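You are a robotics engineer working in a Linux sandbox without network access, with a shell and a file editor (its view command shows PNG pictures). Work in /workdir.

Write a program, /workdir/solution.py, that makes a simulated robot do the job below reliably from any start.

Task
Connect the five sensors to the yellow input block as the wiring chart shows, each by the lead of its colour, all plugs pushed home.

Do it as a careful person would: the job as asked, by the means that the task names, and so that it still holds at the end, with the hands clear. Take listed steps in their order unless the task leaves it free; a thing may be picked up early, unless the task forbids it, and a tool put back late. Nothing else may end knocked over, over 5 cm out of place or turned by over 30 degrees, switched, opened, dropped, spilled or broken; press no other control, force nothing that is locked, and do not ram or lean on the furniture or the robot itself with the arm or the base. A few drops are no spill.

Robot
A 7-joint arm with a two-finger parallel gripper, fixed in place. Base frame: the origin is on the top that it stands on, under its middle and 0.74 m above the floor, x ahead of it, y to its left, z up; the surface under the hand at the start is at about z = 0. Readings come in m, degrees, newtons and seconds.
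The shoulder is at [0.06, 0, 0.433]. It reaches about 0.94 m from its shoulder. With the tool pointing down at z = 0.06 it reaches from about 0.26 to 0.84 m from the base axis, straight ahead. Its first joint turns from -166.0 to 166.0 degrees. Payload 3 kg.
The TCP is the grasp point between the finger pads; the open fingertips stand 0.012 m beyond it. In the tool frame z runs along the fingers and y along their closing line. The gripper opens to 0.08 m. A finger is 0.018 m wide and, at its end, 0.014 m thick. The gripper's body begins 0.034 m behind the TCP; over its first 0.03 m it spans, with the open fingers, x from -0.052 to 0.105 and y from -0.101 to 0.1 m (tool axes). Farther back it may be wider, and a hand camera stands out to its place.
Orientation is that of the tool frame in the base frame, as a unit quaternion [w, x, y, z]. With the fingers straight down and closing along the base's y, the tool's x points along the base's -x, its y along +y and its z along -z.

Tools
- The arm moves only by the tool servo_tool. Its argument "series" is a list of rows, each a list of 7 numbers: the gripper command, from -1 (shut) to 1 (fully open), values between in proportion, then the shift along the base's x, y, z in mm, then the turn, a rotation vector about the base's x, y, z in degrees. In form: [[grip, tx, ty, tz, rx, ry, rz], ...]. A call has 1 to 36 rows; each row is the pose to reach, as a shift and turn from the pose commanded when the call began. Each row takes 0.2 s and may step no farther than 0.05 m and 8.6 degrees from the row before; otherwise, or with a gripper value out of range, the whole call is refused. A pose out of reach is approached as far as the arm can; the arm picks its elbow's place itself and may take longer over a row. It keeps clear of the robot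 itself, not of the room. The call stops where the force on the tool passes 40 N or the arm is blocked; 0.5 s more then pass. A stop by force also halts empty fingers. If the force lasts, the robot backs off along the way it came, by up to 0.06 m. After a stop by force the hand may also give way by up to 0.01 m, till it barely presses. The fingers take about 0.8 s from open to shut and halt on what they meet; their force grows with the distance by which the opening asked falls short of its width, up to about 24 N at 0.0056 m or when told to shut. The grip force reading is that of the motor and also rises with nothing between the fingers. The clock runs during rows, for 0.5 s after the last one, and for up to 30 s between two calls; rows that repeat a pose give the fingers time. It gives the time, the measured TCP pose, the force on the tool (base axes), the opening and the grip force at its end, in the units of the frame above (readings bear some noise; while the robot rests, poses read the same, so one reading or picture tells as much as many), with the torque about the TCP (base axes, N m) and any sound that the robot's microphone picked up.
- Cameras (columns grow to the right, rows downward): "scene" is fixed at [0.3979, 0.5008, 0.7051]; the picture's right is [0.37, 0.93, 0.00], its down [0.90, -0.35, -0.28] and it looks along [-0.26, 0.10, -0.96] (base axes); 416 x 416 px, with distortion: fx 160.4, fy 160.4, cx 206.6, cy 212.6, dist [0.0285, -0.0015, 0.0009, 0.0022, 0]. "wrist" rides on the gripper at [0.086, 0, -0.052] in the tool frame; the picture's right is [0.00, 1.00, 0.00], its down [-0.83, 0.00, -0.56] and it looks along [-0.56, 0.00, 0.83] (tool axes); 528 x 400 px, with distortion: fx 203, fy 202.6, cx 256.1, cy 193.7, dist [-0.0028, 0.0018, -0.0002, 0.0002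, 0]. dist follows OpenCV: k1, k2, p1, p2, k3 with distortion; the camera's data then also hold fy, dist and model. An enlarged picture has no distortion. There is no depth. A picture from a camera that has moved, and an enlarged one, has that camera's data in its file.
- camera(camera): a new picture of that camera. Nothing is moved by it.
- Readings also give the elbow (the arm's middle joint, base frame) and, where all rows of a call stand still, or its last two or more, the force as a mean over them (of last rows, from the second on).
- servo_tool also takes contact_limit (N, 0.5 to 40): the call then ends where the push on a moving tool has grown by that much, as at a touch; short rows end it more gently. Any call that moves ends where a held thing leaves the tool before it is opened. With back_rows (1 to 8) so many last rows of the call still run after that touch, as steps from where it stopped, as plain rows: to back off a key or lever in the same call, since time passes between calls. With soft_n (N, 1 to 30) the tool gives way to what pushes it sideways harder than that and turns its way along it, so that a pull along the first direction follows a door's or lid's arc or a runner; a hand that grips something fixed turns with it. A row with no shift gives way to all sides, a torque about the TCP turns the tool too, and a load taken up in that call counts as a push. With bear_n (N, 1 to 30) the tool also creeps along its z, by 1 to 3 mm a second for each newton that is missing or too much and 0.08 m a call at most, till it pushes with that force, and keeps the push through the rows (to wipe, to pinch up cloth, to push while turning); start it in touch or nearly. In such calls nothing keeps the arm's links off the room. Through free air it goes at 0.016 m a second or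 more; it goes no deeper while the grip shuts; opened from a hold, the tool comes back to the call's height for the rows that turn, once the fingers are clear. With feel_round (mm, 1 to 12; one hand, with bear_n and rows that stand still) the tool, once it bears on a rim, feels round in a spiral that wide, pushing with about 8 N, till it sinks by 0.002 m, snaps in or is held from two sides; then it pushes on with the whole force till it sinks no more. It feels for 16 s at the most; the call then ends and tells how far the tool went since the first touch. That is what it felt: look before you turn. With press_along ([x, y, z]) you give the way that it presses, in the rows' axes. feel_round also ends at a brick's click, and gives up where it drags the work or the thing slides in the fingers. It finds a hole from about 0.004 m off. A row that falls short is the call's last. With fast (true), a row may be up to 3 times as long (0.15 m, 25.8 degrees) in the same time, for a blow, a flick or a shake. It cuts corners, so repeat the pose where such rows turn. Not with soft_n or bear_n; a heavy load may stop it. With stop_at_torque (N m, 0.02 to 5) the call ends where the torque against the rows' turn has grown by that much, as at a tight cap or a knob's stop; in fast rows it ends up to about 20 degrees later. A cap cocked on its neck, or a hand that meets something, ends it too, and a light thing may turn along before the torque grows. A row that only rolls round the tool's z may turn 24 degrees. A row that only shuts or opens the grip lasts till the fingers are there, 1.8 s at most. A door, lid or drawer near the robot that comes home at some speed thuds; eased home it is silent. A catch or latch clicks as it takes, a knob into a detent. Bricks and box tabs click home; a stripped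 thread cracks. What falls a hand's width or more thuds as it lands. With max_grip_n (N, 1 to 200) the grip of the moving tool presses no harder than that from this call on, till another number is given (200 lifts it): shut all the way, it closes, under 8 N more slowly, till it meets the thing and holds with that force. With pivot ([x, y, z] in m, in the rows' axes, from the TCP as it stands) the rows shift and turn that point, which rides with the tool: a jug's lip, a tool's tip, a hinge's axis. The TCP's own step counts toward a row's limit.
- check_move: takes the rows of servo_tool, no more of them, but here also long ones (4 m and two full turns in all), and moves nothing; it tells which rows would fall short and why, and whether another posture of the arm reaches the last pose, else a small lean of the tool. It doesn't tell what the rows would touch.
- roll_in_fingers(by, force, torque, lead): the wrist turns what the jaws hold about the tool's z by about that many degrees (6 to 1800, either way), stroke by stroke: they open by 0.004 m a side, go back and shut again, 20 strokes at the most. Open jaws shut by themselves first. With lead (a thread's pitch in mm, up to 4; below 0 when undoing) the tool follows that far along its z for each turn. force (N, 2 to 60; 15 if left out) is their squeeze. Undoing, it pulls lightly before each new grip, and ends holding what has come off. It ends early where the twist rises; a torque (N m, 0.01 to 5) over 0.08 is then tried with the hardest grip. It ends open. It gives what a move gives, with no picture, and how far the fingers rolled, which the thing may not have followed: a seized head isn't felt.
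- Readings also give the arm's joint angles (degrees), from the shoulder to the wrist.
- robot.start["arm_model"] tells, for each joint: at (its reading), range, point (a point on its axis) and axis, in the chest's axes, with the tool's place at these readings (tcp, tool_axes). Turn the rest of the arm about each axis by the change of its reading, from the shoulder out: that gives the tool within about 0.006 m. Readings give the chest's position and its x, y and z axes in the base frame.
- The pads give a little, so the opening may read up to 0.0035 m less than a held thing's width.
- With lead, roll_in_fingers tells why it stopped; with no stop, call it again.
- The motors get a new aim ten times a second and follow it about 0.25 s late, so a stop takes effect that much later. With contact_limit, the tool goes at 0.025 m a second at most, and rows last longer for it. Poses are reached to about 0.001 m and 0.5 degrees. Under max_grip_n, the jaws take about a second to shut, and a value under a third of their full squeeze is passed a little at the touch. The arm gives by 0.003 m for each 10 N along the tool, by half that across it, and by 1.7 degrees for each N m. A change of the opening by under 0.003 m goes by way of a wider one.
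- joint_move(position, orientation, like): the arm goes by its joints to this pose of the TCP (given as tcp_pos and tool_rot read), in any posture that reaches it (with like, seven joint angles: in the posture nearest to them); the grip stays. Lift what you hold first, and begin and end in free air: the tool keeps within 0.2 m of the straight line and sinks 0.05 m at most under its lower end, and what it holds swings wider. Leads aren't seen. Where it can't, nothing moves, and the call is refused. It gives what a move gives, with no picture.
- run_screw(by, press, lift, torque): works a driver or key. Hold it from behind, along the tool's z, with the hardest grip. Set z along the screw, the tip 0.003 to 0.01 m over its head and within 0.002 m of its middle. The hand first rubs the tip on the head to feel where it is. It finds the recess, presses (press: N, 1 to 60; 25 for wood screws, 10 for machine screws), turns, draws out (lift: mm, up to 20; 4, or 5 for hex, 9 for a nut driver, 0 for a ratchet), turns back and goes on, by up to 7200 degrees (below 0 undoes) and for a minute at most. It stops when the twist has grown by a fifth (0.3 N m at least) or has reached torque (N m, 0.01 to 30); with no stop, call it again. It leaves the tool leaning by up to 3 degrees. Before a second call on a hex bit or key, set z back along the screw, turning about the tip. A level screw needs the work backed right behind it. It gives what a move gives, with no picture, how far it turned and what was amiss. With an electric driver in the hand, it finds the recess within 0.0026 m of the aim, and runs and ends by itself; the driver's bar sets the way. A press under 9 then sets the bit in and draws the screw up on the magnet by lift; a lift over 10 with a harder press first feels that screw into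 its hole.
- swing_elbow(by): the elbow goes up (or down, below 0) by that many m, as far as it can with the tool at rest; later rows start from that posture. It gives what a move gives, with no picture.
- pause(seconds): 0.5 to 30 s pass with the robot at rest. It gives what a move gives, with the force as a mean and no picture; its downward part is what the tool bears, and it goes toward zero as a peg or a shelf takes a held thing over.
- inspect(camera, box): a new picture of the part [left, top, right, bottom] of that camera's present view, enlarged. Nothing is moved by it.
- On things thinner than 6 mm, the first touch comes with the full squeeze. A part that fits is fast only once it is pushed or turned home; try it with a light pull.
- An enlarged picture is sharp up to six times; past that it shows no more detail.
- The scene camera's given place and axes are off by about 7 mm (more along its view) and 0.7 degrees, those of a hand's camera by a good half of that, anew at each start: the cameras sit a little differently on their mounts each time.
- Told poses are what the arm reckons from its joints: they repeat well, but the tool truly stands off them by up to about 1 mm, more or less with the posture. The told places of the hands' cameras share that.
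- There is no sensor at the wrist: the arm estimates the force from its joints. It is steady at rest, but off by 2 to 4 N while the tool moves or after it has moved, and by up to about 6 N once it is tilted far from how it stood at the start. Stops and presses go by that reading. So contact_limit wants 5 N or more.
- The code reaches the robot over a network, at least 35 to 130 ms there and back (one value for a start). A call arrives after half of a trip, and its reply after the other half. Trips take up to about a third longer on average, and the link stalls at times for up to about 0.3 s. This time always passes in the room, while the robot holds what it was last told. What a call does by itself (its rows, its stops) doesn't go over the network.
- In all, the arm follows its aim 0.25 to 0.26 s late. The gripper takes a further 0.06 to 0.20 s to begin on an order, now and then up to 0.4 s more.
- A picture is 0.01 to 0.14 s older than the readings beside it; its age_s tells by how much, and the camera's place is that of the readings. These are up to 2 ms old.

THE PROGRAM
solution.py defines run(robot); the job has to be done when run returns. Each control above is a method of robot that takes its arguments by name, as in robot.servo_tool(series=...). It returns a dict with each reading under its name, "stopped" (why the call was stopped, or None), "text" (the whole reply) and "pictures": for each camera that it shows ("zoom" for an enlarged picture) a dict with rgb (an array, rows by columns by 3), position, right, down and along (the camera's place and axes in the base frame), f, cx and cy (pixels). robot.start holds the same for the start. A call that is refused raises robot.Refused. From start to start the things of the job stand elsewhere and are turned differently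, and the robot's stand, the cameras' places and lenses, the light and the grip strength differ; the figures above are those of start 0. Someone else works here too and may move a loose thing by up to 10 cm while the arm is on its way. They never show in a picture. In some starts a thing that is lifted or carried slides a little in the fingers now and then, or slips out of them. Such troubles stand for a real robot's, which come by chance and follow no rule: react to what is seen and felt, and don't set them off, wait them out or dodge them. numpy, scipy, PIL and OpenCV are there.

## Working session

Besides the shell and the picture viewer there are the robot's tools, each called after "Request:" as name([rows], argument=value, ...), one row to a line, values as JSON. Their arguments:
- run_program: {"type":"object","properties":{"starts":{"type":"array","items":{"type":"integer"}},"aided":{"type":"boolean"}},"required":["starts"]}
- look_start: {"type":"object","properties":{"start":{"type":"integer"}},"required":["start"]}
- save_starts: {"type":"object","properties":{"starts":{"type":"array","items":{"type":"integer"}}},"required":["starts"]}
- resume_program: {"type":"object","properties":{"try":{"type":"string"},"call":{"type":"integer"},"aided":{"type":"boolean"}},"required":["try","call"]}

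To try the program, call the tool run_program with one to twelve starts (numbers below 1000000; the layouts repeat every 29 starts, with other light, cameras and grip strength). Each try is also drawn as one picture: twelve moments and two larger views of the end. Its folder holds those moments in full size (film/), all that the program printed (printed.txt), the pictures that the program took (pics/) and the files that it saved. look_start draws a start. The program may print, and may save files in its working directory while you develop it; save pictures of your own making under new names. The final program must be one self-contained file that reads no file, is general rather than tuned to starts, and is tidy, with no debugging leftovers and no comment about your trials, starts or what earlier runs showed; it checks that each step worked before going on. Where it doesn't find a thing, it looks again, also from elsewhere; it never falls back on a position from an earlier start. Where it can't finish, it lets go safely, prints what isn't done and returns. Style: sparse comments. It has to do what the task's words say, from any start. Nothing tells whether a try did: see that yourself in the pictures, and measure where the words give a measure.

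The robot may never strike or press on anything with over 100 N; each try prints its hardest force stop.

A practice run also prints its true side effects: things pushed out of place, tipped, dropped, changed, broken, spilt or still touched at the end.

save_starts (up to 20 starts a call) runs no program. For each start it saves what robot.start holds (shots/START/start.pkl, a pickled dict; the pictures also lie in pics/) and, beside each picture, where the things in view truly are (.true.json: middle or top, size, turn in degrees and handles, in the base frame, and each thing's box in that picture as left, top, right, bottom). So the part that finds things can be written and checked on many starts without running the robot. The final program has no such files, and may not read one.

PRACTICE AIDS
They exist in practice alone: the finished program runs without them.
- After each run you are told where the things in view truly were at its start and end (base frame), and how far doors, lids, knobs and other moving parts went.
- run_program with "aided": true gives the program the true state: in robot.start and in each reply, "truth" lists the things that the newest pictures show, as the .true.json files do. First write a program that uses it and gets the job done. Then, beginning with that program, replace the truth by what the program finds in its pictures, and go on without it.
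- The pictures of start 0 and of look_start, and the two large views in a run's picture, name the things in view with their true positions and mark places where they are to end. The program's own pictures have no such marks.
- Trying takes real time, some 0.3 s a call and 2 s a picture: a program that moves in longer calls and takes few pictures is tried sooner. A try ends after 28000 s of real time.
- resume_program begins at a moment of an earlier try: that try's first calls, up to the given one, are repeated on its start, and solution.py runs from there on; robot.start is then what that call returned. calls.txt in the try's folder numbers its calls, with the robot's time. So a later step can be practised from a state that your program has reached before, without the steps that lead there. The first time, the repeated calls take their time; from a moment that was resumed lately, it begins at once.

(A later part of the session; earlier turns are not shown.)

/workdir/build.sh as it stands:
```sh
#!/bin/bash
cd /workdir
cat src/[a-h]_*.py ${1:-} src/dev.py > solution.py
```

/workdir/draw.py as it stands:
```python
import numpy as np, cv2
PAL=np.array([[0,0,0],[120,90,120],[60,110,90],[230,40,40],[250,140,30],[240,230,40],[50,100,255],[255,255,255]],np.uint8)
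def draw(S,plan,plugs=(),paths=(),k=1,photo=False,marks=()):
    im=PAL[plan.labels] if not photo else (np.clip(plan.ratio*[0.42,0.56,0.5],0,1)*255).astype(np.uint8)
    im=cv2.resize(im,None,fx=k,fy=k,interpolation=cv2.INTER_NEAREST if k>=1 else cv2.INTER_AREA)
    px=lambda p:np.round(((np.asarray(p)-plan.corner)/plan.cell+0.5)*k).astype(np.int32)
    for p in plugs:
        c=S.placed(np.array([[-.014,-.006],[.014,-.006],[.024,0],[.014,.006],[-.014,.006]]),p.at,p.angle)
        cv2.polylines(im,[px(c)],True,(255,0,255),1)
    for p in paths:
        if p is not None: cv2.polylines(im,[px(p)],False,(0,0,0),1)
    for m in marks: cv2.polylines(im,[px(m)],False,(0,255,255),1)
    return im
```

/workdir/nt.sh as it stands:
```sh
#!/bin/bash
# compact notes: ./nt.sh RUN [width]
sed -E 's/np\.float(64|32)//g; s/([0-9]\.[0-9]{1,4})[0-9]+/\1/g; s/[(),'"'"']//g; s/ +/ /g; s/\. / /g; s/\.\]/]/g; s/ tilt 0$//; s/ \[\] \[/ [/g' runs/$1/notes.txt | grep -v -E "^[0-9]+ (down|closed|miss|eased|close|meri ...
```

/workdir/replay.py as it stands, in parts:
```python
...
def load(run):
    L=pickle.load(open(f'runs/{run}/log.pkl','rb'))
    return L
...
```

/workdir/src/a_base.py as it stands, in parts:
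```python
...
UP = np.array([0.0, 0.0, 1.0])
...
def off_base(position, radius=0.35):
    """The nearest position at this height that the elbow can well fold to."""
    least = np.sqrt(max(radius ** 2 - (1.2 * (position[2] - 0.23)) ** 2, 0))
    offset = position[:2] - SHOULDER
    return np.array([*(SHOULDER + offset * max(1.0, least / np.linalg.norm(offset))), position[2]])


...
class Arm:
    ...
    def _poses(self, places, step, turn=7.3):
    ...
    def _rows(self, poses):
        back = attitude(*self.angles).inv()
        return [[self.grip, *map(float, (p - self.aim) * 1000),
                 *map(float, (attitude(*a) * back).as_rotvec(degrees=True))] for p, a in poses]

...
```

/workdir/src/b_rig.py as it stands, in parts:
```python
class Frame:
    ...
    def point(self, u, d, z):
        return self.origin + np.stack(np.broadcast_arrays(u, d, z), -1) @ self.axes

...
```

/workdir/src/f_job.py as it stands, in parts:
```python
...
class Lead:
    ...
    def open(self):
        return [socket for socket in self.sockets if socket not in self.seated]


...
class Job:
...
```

```bash
cd /workdir && cat res.py; ./nt.sh 024_start56 170 | tail -70; ls runs | tail -30
```

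```text
"""python3 res.py RUN [extra.py]: solution.py that resumes with that run's calibration"""
import sys,subprocess
from looks import *
run=sys.argv[1]; c=calib(run); st=withpics(run,load(run),0); p=st['pictures']['wrist']
A=lambda x:'np.array(%r)'%np.asarray(x).tolist()
code=f'''
def _eye(self, arm):
    self.arm=arm; self.size=np.array([528,400]); self.f={p['f']!r}; self.centre=np.array([{p['cx']!r},{p['cy']!r}])
    self.mount={A(c['mount'])}; self.axes={A(c['axes'])}; self.error={A(c['error'])}; self.gain={A(c['gain'])}.astype(np.float32)
Eye.__init__=_eye
def survey(arm, eye):
    arm.grip=float(np.clip(arm.opening/0.04-1,-1,1)) if arm.opening>0.013 else -1.0
    return Rig(Frame({A(c['origin'])},{float(c['yaw'])}),{A(c['sockets'])},None)
def learn_wiring(*a):
    return {{'red':(0,6),'orange':(4,8),'yellow':(1,7),'blue':(2,9),'white':(3,5)}}
'''
if len(sys.argv)>2: code+=open(sys.argv[2]).read()
open('tmp/res_part.py','w').write(code)
subprocess.run(['./build.sh','tmp/res_part.py'])
24 look [r [93 87 -13 54 70 -18] o [-105 71 6 -147 76 6] y [-225 66 -22 -264 49 -22] b [181 62 17 141 74 16] w [-29 110 15 13 107 17]]
25 pick blue [141 74] 16 turn 0 gap 0.00
28 regrasp turn 0 gap 0.004
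31 hang [188 140] spot [139 175] socket 2 side 1
51 look [r [92 87 -13 53 70 -18] o [-147 76 6 -106 71 6] y [-225 65 -22 -264 50 -22] b [2] [149 174 -85] w [-30 110 14 13 107 18]]
52 pick blue [149 174] -85 turn 0 gap 0.00
55 regrasp turn 0 gap 0.00
74 look [r [54 70 -18] o [-147 75 6 -105 71 6] y [-225 65 -22 -264 49 -21] w [-30 109 15 13 107 17]]
76 pick orange [-147 75] 6 turn 0 gap 0.00 tilt 15
78 flipped False
81 no room from close
87 look [r [53 70 -18] o [-147 76 6 -105 71 6] y [-225 65 -22 -264 49 -22] w [-30 109 15 13 107 18]]
89 pick orange [-147 76] 6 turn 0 gap 0.00 tilt 15
91 flipped False
94 no room from close
100 look [r [54 70 -18] o [-147 75 6 -105 71 6] y [-225 65 -22 -264 49 -23] w [-30 109 15 13 107 17]]
112 drag red index 40 [ 20 266] -78 to [ 52 350] lift 0.0 merit 10.0
127 look [r [90 167 0 35 156 -3] o [-147 75 6 -105 71 6] y [-225 65 -22 -263 49 -21] w [-11 196 14 22 187 16]]
133 pick white [-11 196] 14 turn 0 gap 0.00
136 regrasp turn 0 gap 0.00
139 hang [ 29 213] spot [194 155] socket 3 side 1
159 look [r [90 167 0 35 158 -5] o [-147 75 6 -105 71 6] y [-225 65 -22 -264 49 -22] w [3] [155 193 -76]]
160 pick white [155 193] -76 turn 0 gap 0.00
163 regrasp turn 0 gap 0.00
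183 look [r [90 167 -2 35 158 -5] o [-147 75 6 -105 71 6] y [-225 65 -22 -264 49 -21]]
185 pick red [ 90 167] -2 turn 0 gap 0.00
188 regrasp turn 0 gap 0.00
191 hang [ 33 181] spot [-169 170] socket 6 side -1
211 look [r [6] [-131 196 81] o [-147 75 6 -105 71 6] y [-225 65 -22 -264 48 -22]]
212 pick red [-131 196] 81 turn 0 gap 0.004
215 flipped False
219 regrasp turn 0 gap 0.004
229 felt [snap] [-1.2 -2.5 -3.1] [ 0.6 -1.7 1.2] 0.01
240 look [o [-147 76 6 -105 71 6] y [-264 49 -21 -225 65 -21]]
251 drag orange index 26 [-84 224] 5 to [-64 372] lift 0.0 merit 12.2
266 look [o [-120 214 9 -79 220 6] y [-264 49 -23 -225 66 -21]]
277 pick orange [-120 214] 9 turn 0 gap 0.00
279 flipped False
283 regrasp turn 0 gap 0.004
286 hang [-99 232] spot [214 190] socket 4 side 0
306 look [o [4] [164 225 -91] y [-263 49 -21 -225 65 -23]]
307 pick orange [164 225] -91 turn 0 gap 0.00
310 regrasp turn 0 gap 0.00
329 look [y [-264 49 -22 -225 65 -22]]
344 look [y [-262 50 -24 -224 66 -24]]
359 look [y [-264 49 -23 -225 65 -22]]
018_start23
018_start5
019_start18
020_start18
021_start0
021_start10
021_start11
021_start13
021_start14
021_start3
021_start4
021_start6
021_start7
021_start8
022_start3
023_start6
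024_start30
024_start38
024_start41
024_start44
024_start46
024_start48
024_start49
024_start51
024_start53
024_start54
024_start55
024_start56
025_start51
026_start56
```

```bash
cd /workdir && python3 tmp/scn.py 024_start56:325 2>&1 | tail -3; ls runs/024_start56 runs/024_start56/pics | head -30; cat tmp/scn.py; cat looks.py | head -60
```

```text
    p=withpics(run,L,i)['pictures']['zoom']
      ~~~~~~~~~~~~~~~~~~~~~~~~~~~~~^^^^^^^^
KeyError: 'zoom'
runs/024_start56:
calib.pkl
calls.txt
film
film.png
log.pkl
notes.txt
pics
printed.txt
solution.py

runs/024_start56/pics:
000_scene.json
000_scene.png
000_wrist.json
000_wrist.png
002_zoom.json
002_zoom.png
006_zoom.json
006_zoom.png
008_zoom.json
008_zoom.png
010_zoom.json
010_zoom.png
013_zoom.json
013_zoom.png
015_zoom.json
015_zoom.png
017_zoom.json
017_zoom.png
import sys; sys.path.insert(0,'.'); sys.path.insert(0,'tmp')
from dry2 import *
S.note=lambda *a:None
ims=[]
for a in sys.argv[1:]:
    run,i=a.split(':')
    j=job_at(run,int(i)); j.look((0,0.18)); sc=j.scene; p=sc.plan
    im=draw(S,p,[q for l in sc.unfinished for q in l.loose],[q.path for l in sc.unfinished for q in l.loose],photo=True)
    edge=p.solid&~cv2.erode(p.solid.astype(np.uint8),np.ones((3,3))).astype(bool)
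    im[edge]=(0,255,255)
    ims.append(label(im[110:480,150:790],a[4:]))
sheet(ims,n=2)
"""Draw the top-view plans of a run: python3 looks.py RUN first last [k]"""
import sys,numpy as np,cv2,pickle,re
import solution as S
from replay import *
from draw import draw
def calib(run):
    import os
    p=f'runs/{run}/calib.pkl'
    if not os.path.exists(p):
        S.note=lambda *a:None
        arm=S.Arm(Replay(run)); job=S.Job(arm)
        pickle.dump(dict(origin=job.frame.origin,yaw=job.frame.yaw,error=job.eye.error,gain=job.eye.gain,us=job.us,mount=job.eye.mount,axes=job.eye.axes,sockets=job.rig.sockets),open(p,'wb'))
    return pickle.load(open(p,'rb'))
def view(run,L,i,c):
    p=withpics(run,L,i)['pictures']['zoom']
    j=i
    while isinstance(L[j][2],str) or 'tcp_pos' not in L[j][2]: j-=1
    return S.View(p,np.array(L[j][2]['tcp_pos'])+c['axes']@c['mount']@S.camera_axes(p),c['error'])
def plan_at(run,L,i,c,n=4):
    return S.Plan([view(run,L,k,c) for k in range(i-n+1,i+1)],S.Frame(c['origin'],c['yaw']),c['gain'],(-0.44,0.46),(-0.12,0.44))
if __name__=='__main__':
    run=sys.argv[1]; L=load(run); c=calib(run)
    want=[int(x) for x in sys.argv[2:]]
    ims=[]
    for i in want:
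        plan=plan_at(run,L,i,c)
        ims.append(label(draw(S,plan,photo=True)[90:520,130:770],i))
    sheet(ims,n=2)
```

Request:
look_start(start=56)

```text
time: 0.0
tcp_pos: [0.4691, 0.1227, 0.3239]
tool_rot: [0.0, 0.0, 1.0, 0.0]
contact_force: [0.0, 0.0, 0.0]
wrist_torque: [0.0, 0.0, 0.0]
opening: 0.08
grip_force: 0.1
joint angles: [14.6, -11.2, 2.2, 148.8, 0.6, 42.4, 16.2]
elbow: [0.0778, 0.0079, 0.759]
chest position: [0.0, 0.0001, 0.4328]
chest axes: [[1.0, 0.0, 0.0], [0.0, 1.0, 0.0], [0.0, 0.0, 1.0]]
pictures: runs/027_start56/pics/000_scene.png, runs/027_start56/pics/000_wrist.png
```

```bash
cd /workdir && python3 tmp/scn.py 024_start56:329 024_start56:74 2>&1 | tail -3; cat runs/024_start56/calls.txt | sed -n 322,335p
```

```text
322 390.7 s servo_tool
323 391.9 s servo_tool
324 393.4 s servo_tool
325 395.2 s servo_tool
326 395.3 s inspect
327 395.4 s inspect
328 395.5 s inspect
329 395.6 s inspect
330 397.7 s check_move
331 397.7 s check_move
332 397.8 s check_move
333 397.9 s check_move
334 398.0 s check_move
335 398.1 s check_move
```

View /workdir/runs/027_start56/pics/000_scene.png

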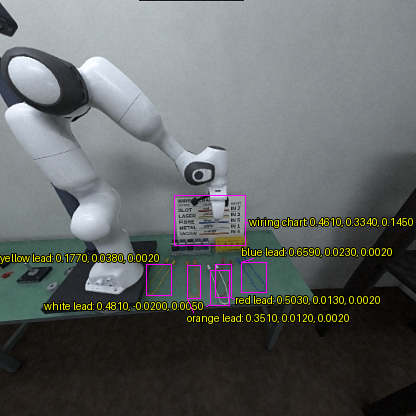

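View /workdir/tmp/a.png

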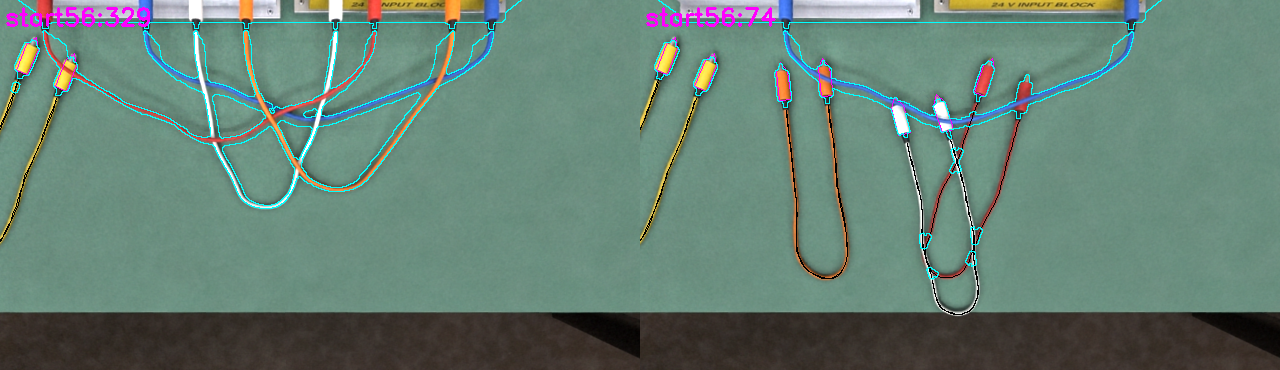

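```bash
cd /workdir && cat > tmp/ex1.py <<'EOF'
def _work(self):
    arm=self.arm
    import re
    def why(places):
        poses = arm._poses(places, step=0.5, turn=60.0)
        t=arm.robot.check_move(series=arm._rows(poses))['text']
        if 'fall short' not in t: return ' ok '
        m=re.findall(r'by ([0-9.]+) m',t)
        k='B' if 'body' in t else 'J' if 'joint' in t else '?'
        self.texts.add(re.sub(r'[0-9.]+','#',t)[:300])
        return k+'%3d'%(max(map(float,m))*1000 if m else 0)
    self.texts=set()
    for name,at,ang in (('p2',(-0.225,0.065),-22),('p1',(-0.264,0.049),-22),('c2',(-0.243,0.107),-22)):
        for turn in (-20,0,20,180):
            print(name,'turn',turn,'rows tilt; cols roll -20 -10 0 10 20')
            for tilt in (-30,-15,0,15):
                row=[]
                for roll in (-20,-10,0,10,20):
                    p=self.frame.point(*at,0.014); a=(self.frame.yaw+ang+turn,tilt,roll)
                    row.append(why([(off_base(p+UP*0.1),a),(p+UP*0.05,a),(p,a)]))
                print('%4d'%tilt,' '.join(row))
    for t in list(self.texts)[:6]: print(t)
Job.work=_work
Job.retire=lambda s:None
Job.report=lambda s:None
EOF
python3 res.py 024_start56 tmp/ex1.py; grep -n "" runs/024_start56/calls.txt | sed -n 19,27p
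```

```text
19:19 22.3 s inspect
20:20 24.9 s servo_tool
21:21 24.9 s inspect
22:22 25.0 s inspect
23:23 25.1 s inspect
24:24 25.2 s inspect
25:25 29.1 s check_move
26:26 31.3 s servo_tool
27:27 31.4 s inspect
```

Request:
resume_program(try="024_start56", call=20)

```text
start 56: the program ran to its end; ended at 46 s after 240 calls; force stops 0; side effects: none; picture: runs/028_start56/film.png
truly, at the start (base frame, m): red lead middle [0.503, 0.013, 0.002]; red plug middle [0.519, 0.129, 0.006], turned -18.0 degrees; red plug middle [0.558, 0.112, 0.006], turned -13.0 degrees; yellow lead middle [0.177, 0.038, 0.002]; blue lead middle [0.659, 0.023, 0.002]; blue plug middle [0.606, 0.125, 0.006], turned 17.0 degrees; blue plug middle [0.646, 0.138, 0.006], turned 17.0 degrees; white lead middle [0.481, -0.02, 0.005]; white plug middle [0.436, 0.09, 0.006], turned 16.0 degrees; white plug middle [0.478, 0.092, 0.007], turned 17.0 degrees; orange lead middle [0.351, 0.012, 0.002]; orange plug middle [0.318, 0.123, 0.006], turned 6.0 degrees; orange plug middle [0.36, 0.128, 0.006], turned 6.0 degrees; wiring chart middle [0.461, 0.334, 0.145], turned 0.0 degrees
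truly, at the end (base frame, m): red lead middle [0.503, 0.013, 0.002]; red plug middle [0.519, 0.129, 0.006], turned -18.0 degrees; red plug middle [0.558, 0.112, 0.006], turned -13.0 degrees; yellow lead middle [0.177, 0.038, 0.002]; yellow plug middle [0.202, 0.151, 0.006], turned -23.0 degrees; yellow plug middle [0.241, 0.134, 0.006], turned -23.0 degrees; blue lead middle [0.659, 0.023, 0.002]; blue plug middle [0.606, 0.125, 0.006], turned 17.0 degrees; blue plug middle [0.646, 0.138, 0.006], turned 17.0 degrees; white lead middle [0.481, -0.02, 0.005]; white plug middle [0.436, 0.09, 0.006], turned 16.0 degrees; white plug middle [0.478, 0.092, 0.007], turned 17.0 degrees; orange lead middle [0.351, 0.012, 0.002]; orange plug middle [0.318, 0.123, 0.006], turned 6.0 degrees; orange plug middle [0.36, 0.128, 0.006], turned 6.0 degrees; wiring chart middle [0.461, 0.334, 0.145], turned 0.0 degrees
 B 23
p1 turn -20 rows tilt; cols roll -20 -10 0 10 20
 -30 B 10 B 10 B  7 B 42  ok 
 -15 B 22 B 22 B 12 B 42 B 27
   0 B 34 B 34 B 31 B 45 B 42
  15 B 52 B 47 B 42 B 37 B 33
p1 turn 0 rows tilt; cols roll -20 -10 0 10 20
 -30 B 44 B 42 B 25 B  9 B 41
 -15 B 56 B 48 B 24 B 48 B 34
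   0 B 69 B 56 B 30 B 47 B 34
  15 B 81 B 66 B 27 B 51 B 41
p1 turn 20 rows tilt; cols roll -20 -10 0 10 20
 -30 B 81 B 65 B 43 B 14 B 45
 -15 B 85 B 63 B 26 B 51 B 39
   0 B 86 B 56 B 15 B 47 B 34
  15 B 89 B 65 B 27 B 51 B 39
p1 turn 180 rows tilt; cols roll -20 -10 0 10 20
 -30 B 50 B 28 B 58 J 84 B 96
 -15 B 41 B 51 B 26 B 65 B 82
   0 B 34 B 47 B 15 B 55 B 69
  15 B 33 B 48 B 22 B 48 B 56
c2 turn -20 rows tilt; cols roll -20 -10 0 10 20
 -30 B 51  ok   ok   ok   ok 
 -15 B 15 B 11 B  5  ok   ok 
   0 B 29 B 26 B 20 B 11  ok 
  15 B 41 B 32 B 17 B 12 B  8
c2 turn 0 rows tilt; cols roll -20 -10 0 10 20
 -30 B 33 B 27 B 12 B 44  ok 
 -15 B 41 B 32 B 13 B 42 B 13
   0 B 47 B 36 B 17 B 42 B 25
  15 B 54 B 42 B 24 B 48 B 33
c2 turn 20 rows tilt; cols roll -20 -10 0 10 20
 -30 B 51 B 40 B 28 B  7 B 38
 -15 B 51 B 41 B 24 B 47 B 30
   0 B 51 B 41 B 17 B 42 B 27
  15 B 54 B 47 B 24 B  6 B 31
c2 turn 180 rows tilt; cols roll -20 -10 0 10 20
 -30 B 15 B 32 B 44 B 83 B131
 -15 B 33 B  3 B 24 B 44 B 54
   0 B 12 B 42 B 17 B 36 B 48
  15  ok  B 42 B 13 B 32 B 41
would fall short: row # (row #: the arm would meet the robot's body; short by # m and # degrees; no clear posture reaches the last pose from here; it does with the tool turned by [-#, #, -#] degrees about the base axes)
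would fall short: row # (row #: the arm would meet the robot's body; short by # m and # degrees; no clear posture reaches the last pose from here; it does with the tool turned by [#, #, #] degrees about the base axes)
would fall short: row #, # (row #: joint # at its end (# is at the shoulder); short by # m and # degrees; no clear posture reaches the last pose from here)
would fall short: row #, # (row #: the arm would meet the robot's body; short by # m and # degrees; no clear posture reaches the last pose from here)
would fall short: row # (row #: the arm would meet the robot's body; short by # m and # degrees; no clear posture reaches the last pose from here)
would fall short: row #, # (row #: the arm would meet the robot's body; short by # m and # degrees; no clear posture reaches the last pose from here; it does with the tool turned by [#, #, -#] degrees about the base axes)
setbacks [0.0, 0.0, 0.0, 0.0, 0.0]
```

```bash
cd /workdir && head -22 runs/028_start56/printed.txt; python3 - <<'EOF'
import pickle
L=pickle.load(open('runs/028_start56/log.pkl','rb'))
for i in (13,33,53): print(L[i][2]['text'])
EOF
```

```text
p2 turn -20 rows tilt; cols roll -20 -10 0 10 20
 -30  ok   ok   ok   ok   ok 
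 -15  ok   ok   ok   ok   ok 
   0 B  8 B 22  ok   ok   ok 
  15 B 23 B 12 B 50  ok   ok 
p2 turn 0 rows tilt; cols roll -20 -10 0 10 20
 -30 B 12 B  6  ok   ok   ok 
 -15 B 23 B 12 B 47  ok   ok 
   0 B 30 B 18 B  5  ok   ok 
  15 B 37 B 26 B 11 B 38  ok 
p2 turn 20 rows tilt; cols roll -20 -10 0 10 20
 -30 B 35 B 21 B 12 B 41  ok 
 -15 B 35 B 21 B  8 B 33  ok 
   0 B 35 B 23 B 12  ok   ok 
  15 B 36 B 23 B  9 B 36  ok 
p2 turn 180 rows tilt; cols roll -20 -10 0 10 20
 -30  ok  B 50 B 21 B 61 J101
 -15  ok  B 38 B  9 B 26 B 36
   0  ok   ok  B 20 B 20 B 30
  15  ok   ok  B 45 B 13 B 23
p1 turn -20 rows tilt; cols roll -20 -10 0 10 20
 -30 B 10 B 10 B  7 B 42  ok 
every row is in reach
would fall short: row 2, 3 (row 2: the arm would meet the robot's body; short by 0.005 m and 0.0 degrees; no clear posture reaches the last pose from here; it does with the tool turned by [-6.0, 14.0, 0.0] degrees about the base axes)
would fall short: row 2, 3 (row 2: the arm would meet the robot's body; short by 0.012 m and 0.0 degrees; no clear posture reaches the last pose from here; it does with the tool turned by [-10.0, 11.0, 0.0] degrees about the base axes)
```

View /workdir/runs/028_start56/film.png

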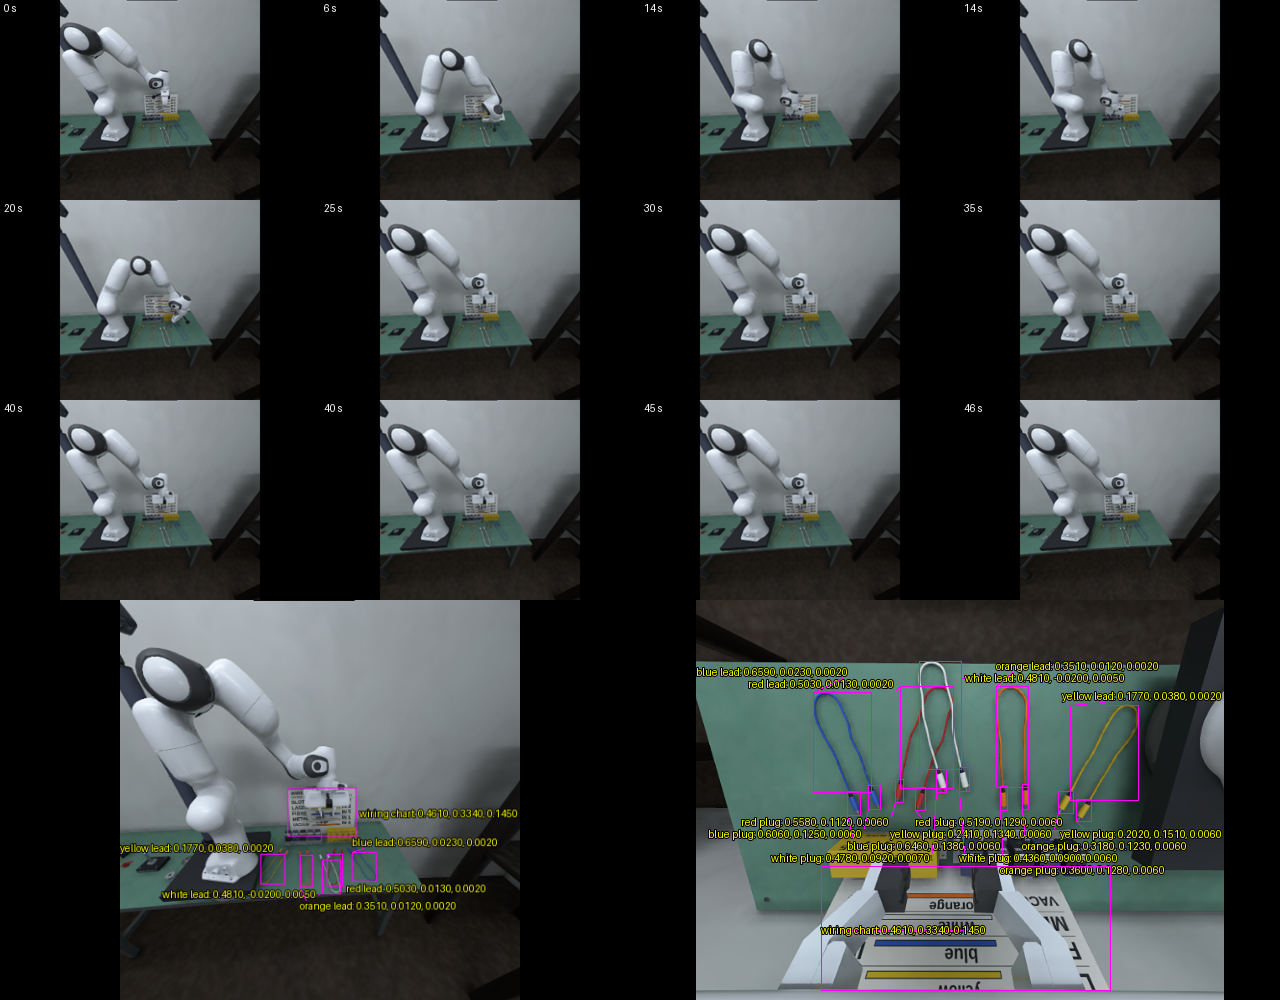

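```bash
cd /workdir && ls shots | tr '\n' ' '; ls shots/0 shots/0/pics; python3 - <<'EOF'
import json,glob,numpy as np
rows=[]
for s in range(29):
    T={}
    for f in glob.glob(f'shots/{s}/pics/*.true.json'):
        t=json.load(open(f))
        t=t if isinstance(t,list) else t.get('things',t)
        if s==0 and not T: print(str(t)[:600])
        for x in t: T[(x['name'],tuple(np.round(x.get('middle',x.get('top')),3)))]=x
    leads=[(np.hypot(m[0]-0.06,m[1]),n,m) for (n,m) in T if n.endswith('lead')]
    if not leads: continue
    r,n,m=min(leads)
    plugs=[(round(np.hypot(p[0]-0.06,p[1]),3),tuple(map(float,p[:2]))) for (k,p) in T if k==n.replace('lead','plug')]
    ch=[tuple(map(float,p[:2])) for (k,p) in T if 'chart' in k]
    rows.append((round(r,3),s,n,tuple(map(float,m[:2])),plugs,ch))
for r in sorted(rows): print(*r)
EOF
```

```text
0 1 10 11 12 13 14 15 16 17 18 19 2 20 21 22 23 24 25 26 27 28 3 4 5 6 7 8 9 shots/0:
pics
start.pkl

shots/0/pics:
000_scene.json
000_scene.png
000_scene.true.json
000_wrist.json
000_wrist.png
000_wrist.true.json
[{'name': 'red lead', 'centre': [0.414, 0.358, 0.002], 'corners': [[0.351, 0.429, 0.006], [0.435, 0.284, 0.002], [0.467, 0.3, 0.002], [0.388, 0.449, 0.006]], 'top_z': 0.006, 'box': [238, 254, 296, 279]}, {'name': 'red plug', 'centre': [0.341, 0.448, 0.006], 'size': [0.012, 0.012, 0.048], 'yaw': 29.0, 'tilt': 90, 'foot_top_z': [0.0, 0.012], 'box': [290, 248, 306, 256]}, {'name': 'red plug', 'centre': [0.378, 0.468, 0.006], 'size': [0.012, 0.012, 0.048], 'yaw': 29.0, 'tilt': 90, 'foot_top_z': [0.0, 0.012], 'box': [296, 257, 312, 264]}, {'name': 'yellow lead', 'centre': [0.234, 0.184, 0.002], 'coTraceback (most recent call last):
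  File "<stdin>", line 9, in <module>
    return _wrapfunc(a, 'round', decimals=decimals, out=out)
    return _wrapit(obj, method, *args, **kwds)
    result = getattr(arr, method)(*args, **kwds)
TypeError: unsupported operand type(s) for *: 'NoneType' and 'float'
```

```bash
cd /workdir && python3 - <<'EOF'
import json,glob,numpy as np
rows=[]
for s in range(29):
    T={}
    for f in glob.glob(f'shots/{s}/pics/*.true.json'):
        t=json.load(open(f))
        t=t if isinstance(t,list) else t.get('things',t)
        for x in t: T[(x['name'],tuple(np.round(x['centre'],3)))]=x
    leads=[(np.hypot(m[0]-0.06,m[1]),n,m) for (n,m) in T if n.endswith('lead')]
    if not leads: continue
    r,n,m=min(leads)
    cr=sorted(round(float(np.hypot(c[0]-0.06,c[1])),3) for c in T[(n,m)]['corners'])
    plugs=[(round(float(np.hypot(p[0]-0.06,p[1])),3),tuple(map(float,p[:2]))) for (k,p) in T if k==n.replace('lead','plug')]
    ch=[tuple(map(float,p[:2])) for (k,p) in T if 'chart' in k]
    rows.append((round(r,3),s,n,tuple(map(float,m[:2])),cr,plugs,ch))
for r in sorted(rows): print(*r)
EOF
```

```text
0.123 27 yellow lead (0.177, 0.038) [0.078, 0.11, 0.187, 0.206] [] [(0.461, 0.334)]
0.144 12 yellow lead (0.204, -0.008) [0.116, 0.152, 0.185, 0.213] [(0.202, (0.234, 0.103)), (0.228, (0.272, 0.085))] [(0.45, 0.332)]
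0.169 23 yellow lead (0.224, 0.039) [0.114, 0.143, 0.232, 0.253] [] [(0.5, 0.332)]
0.18 7 yellow lead (0.239, 0.02) [0.145, 0.18, 0.221, 0.25] [(0.239, (0.258, 0.134)), (0.266, (0.297, 0.12))] []
0.188 10 yellow lead (0.245, 0.032) [0.181, 0.194, 0.216, 0.231] [] [(0.45, 0.332)]
0.203 5 yellow lead (0.246, -0.081) [0.203, 0.203, 0.234, 0.241] [(0.213, (0.271, 0.031)), (0.25, (0.31, 0.015))] [(0.45, 0.332)]
0.207 8 yellow lead (0.257, -0.064) [0.189, 0.22, 0.23, 0.249] [(0.197, (0.25, 0.051)), (0.236, (0.291, 0.046))] []
0.225 1 yellow lead (0.251, 0.119) [0.201, 0.232, 0.251, 0.284] [(0.265, (0.201, 0.224)), (0.297, (0.242, 0.235))] [(0.166, 0.575)]
0.235 15 yellow lead (0.294, -0.026) [0.202, 0.244, 0.258, 0.285] [(0.204, (0.248, 0.08)), (0.246, (0.289, 0.09))] [(0.45, 0.282)]
0.241 3 yellow lead (0.3, 0.026) [0.235, 0.241, 0.272, 0.276] [(0.283, (0.305, 0.141))] []
0.253 0 yellow lead (0.234, 0.184) [0.248, 0.252, 0.283, 0.288] [(0.257, (0.136, 0.245)), (0.295, (0.164, 0.276))] [(0.162, 0.562)]
0.26 14 yellow lead (0.318, -0.031) [0.25, 0.264, 0.282, 0.302] [] [(0.55, 0.282)]
0.263 25 yellow lead (0.295, -0.117) [0.248, 0.266, 0.29, 0.297] [(0.255, (0.315, -0.003)), (0.295, (0.354, -0.018))] [(0.485, 0.232)]
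0.279 9 yellow lead (0.339, -0.007) [0.269, 0.274, 0.309, 0.31] [(0.316, (0.357, 0.107))] []
0.281 20 yellow lead (0.29, 0.161) [0.244, 0.286, 0.3, 0.329] [(0.246, (0.186, 0.211)), (0.288, (0.211, 0.245))] [(0.155, 0.553)]
0.287 28 yellow lead (0.343, -0.046) [0.269, 0.291, 0.31, 0.322] [(0.275, (0.326, 0.069)), (0.315, (0.368, 0.067))] [(0.5, 0.332)]
0.288 19 yellow lead (0.348, -0.011) [0.22, 0.262, 0.33, 0.352] [(0.214, (0.263, 0.068)), (0.256, (0.298, 0.093))] []
0.299 21 yellow lead (0.287, 0.195) [0.283, 0.304, 0.312, 0.335] [(0.286, (0.187, 0.256)), (0.314, (0.209, 0.276))] [(0.155, 0.553)]
0.302 6 yellow lead (0.337, -0.121) [0.268, 0.309, 0.33, 0.343] [(0.27, (0.33, -0.005)), (0.335, (0.395, -0.016))] [(0.5, 0.282)]
0.306 17 yellow lead (0.357, -0.072) [0.267, 0.307, 0.326, 0.354] [(0.308, (0.365, 0.043))] [(0.55, 0.282)]
0.311 22 yellow lead (0.29, 0.209) [0.258, 0.299, 0.337, 0.367] [(0.255, (0.176, 0.227)), (0.296, (0.19, 0.266))] [(0.158, 0.566)]
0.313 18 yellow lead (0.372, -0.025) [0.264, 0.302, 0.34, 0.366] [(0.262, (0.31, 0.077)), (0.298, (0.346, 0.082))] []
0.316 16 orange lead (0.265, 0.241) [0.278, 0.311, 0.347, 0.38] [(0.361, (0.196, 0.334)), (0.393, (0.234, 0.352))] [(0.155, 0.553)]
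0.321 11 yellow lead (0.342, 0.153) [0.274, 0.317, 0.341, 0.373] [(0.273, (0.239, 0.206)), (0.314, (0.264, 0.239))] [(0.154, 0.553)]
0.326 2 yellow lead (0.323, 0.193) [0.277, 0.318, 0.354, 0.381] [] []
0.333 24 yellow lead (0.376, -0.104) [0.272, 0.31, 0.37, 0.392] [(0.264, (0.324, 0.001)), (0.304, (0.364, 0.008))] [(0.508, 0.334)]
0.333 26 yellow lead (0.35, -0.163) [0.31, 0.331, 0.357, 0.366] [(0.314, (0.37, -0.049)), (0.36, (0.414, -0.066))] [(0.55, 0.232)]
0.343 4 yellow lead (0.401, 0.037) [0.287, 0.328, 0.374, 0.401] [(0.282, (0.317, 0.116)), (0.323, (0.351, 0.141))] []
0.361 13 yellow lead (0.388, 0.151) [0.324, 0.367, 0.371, 0.404] [] []
```

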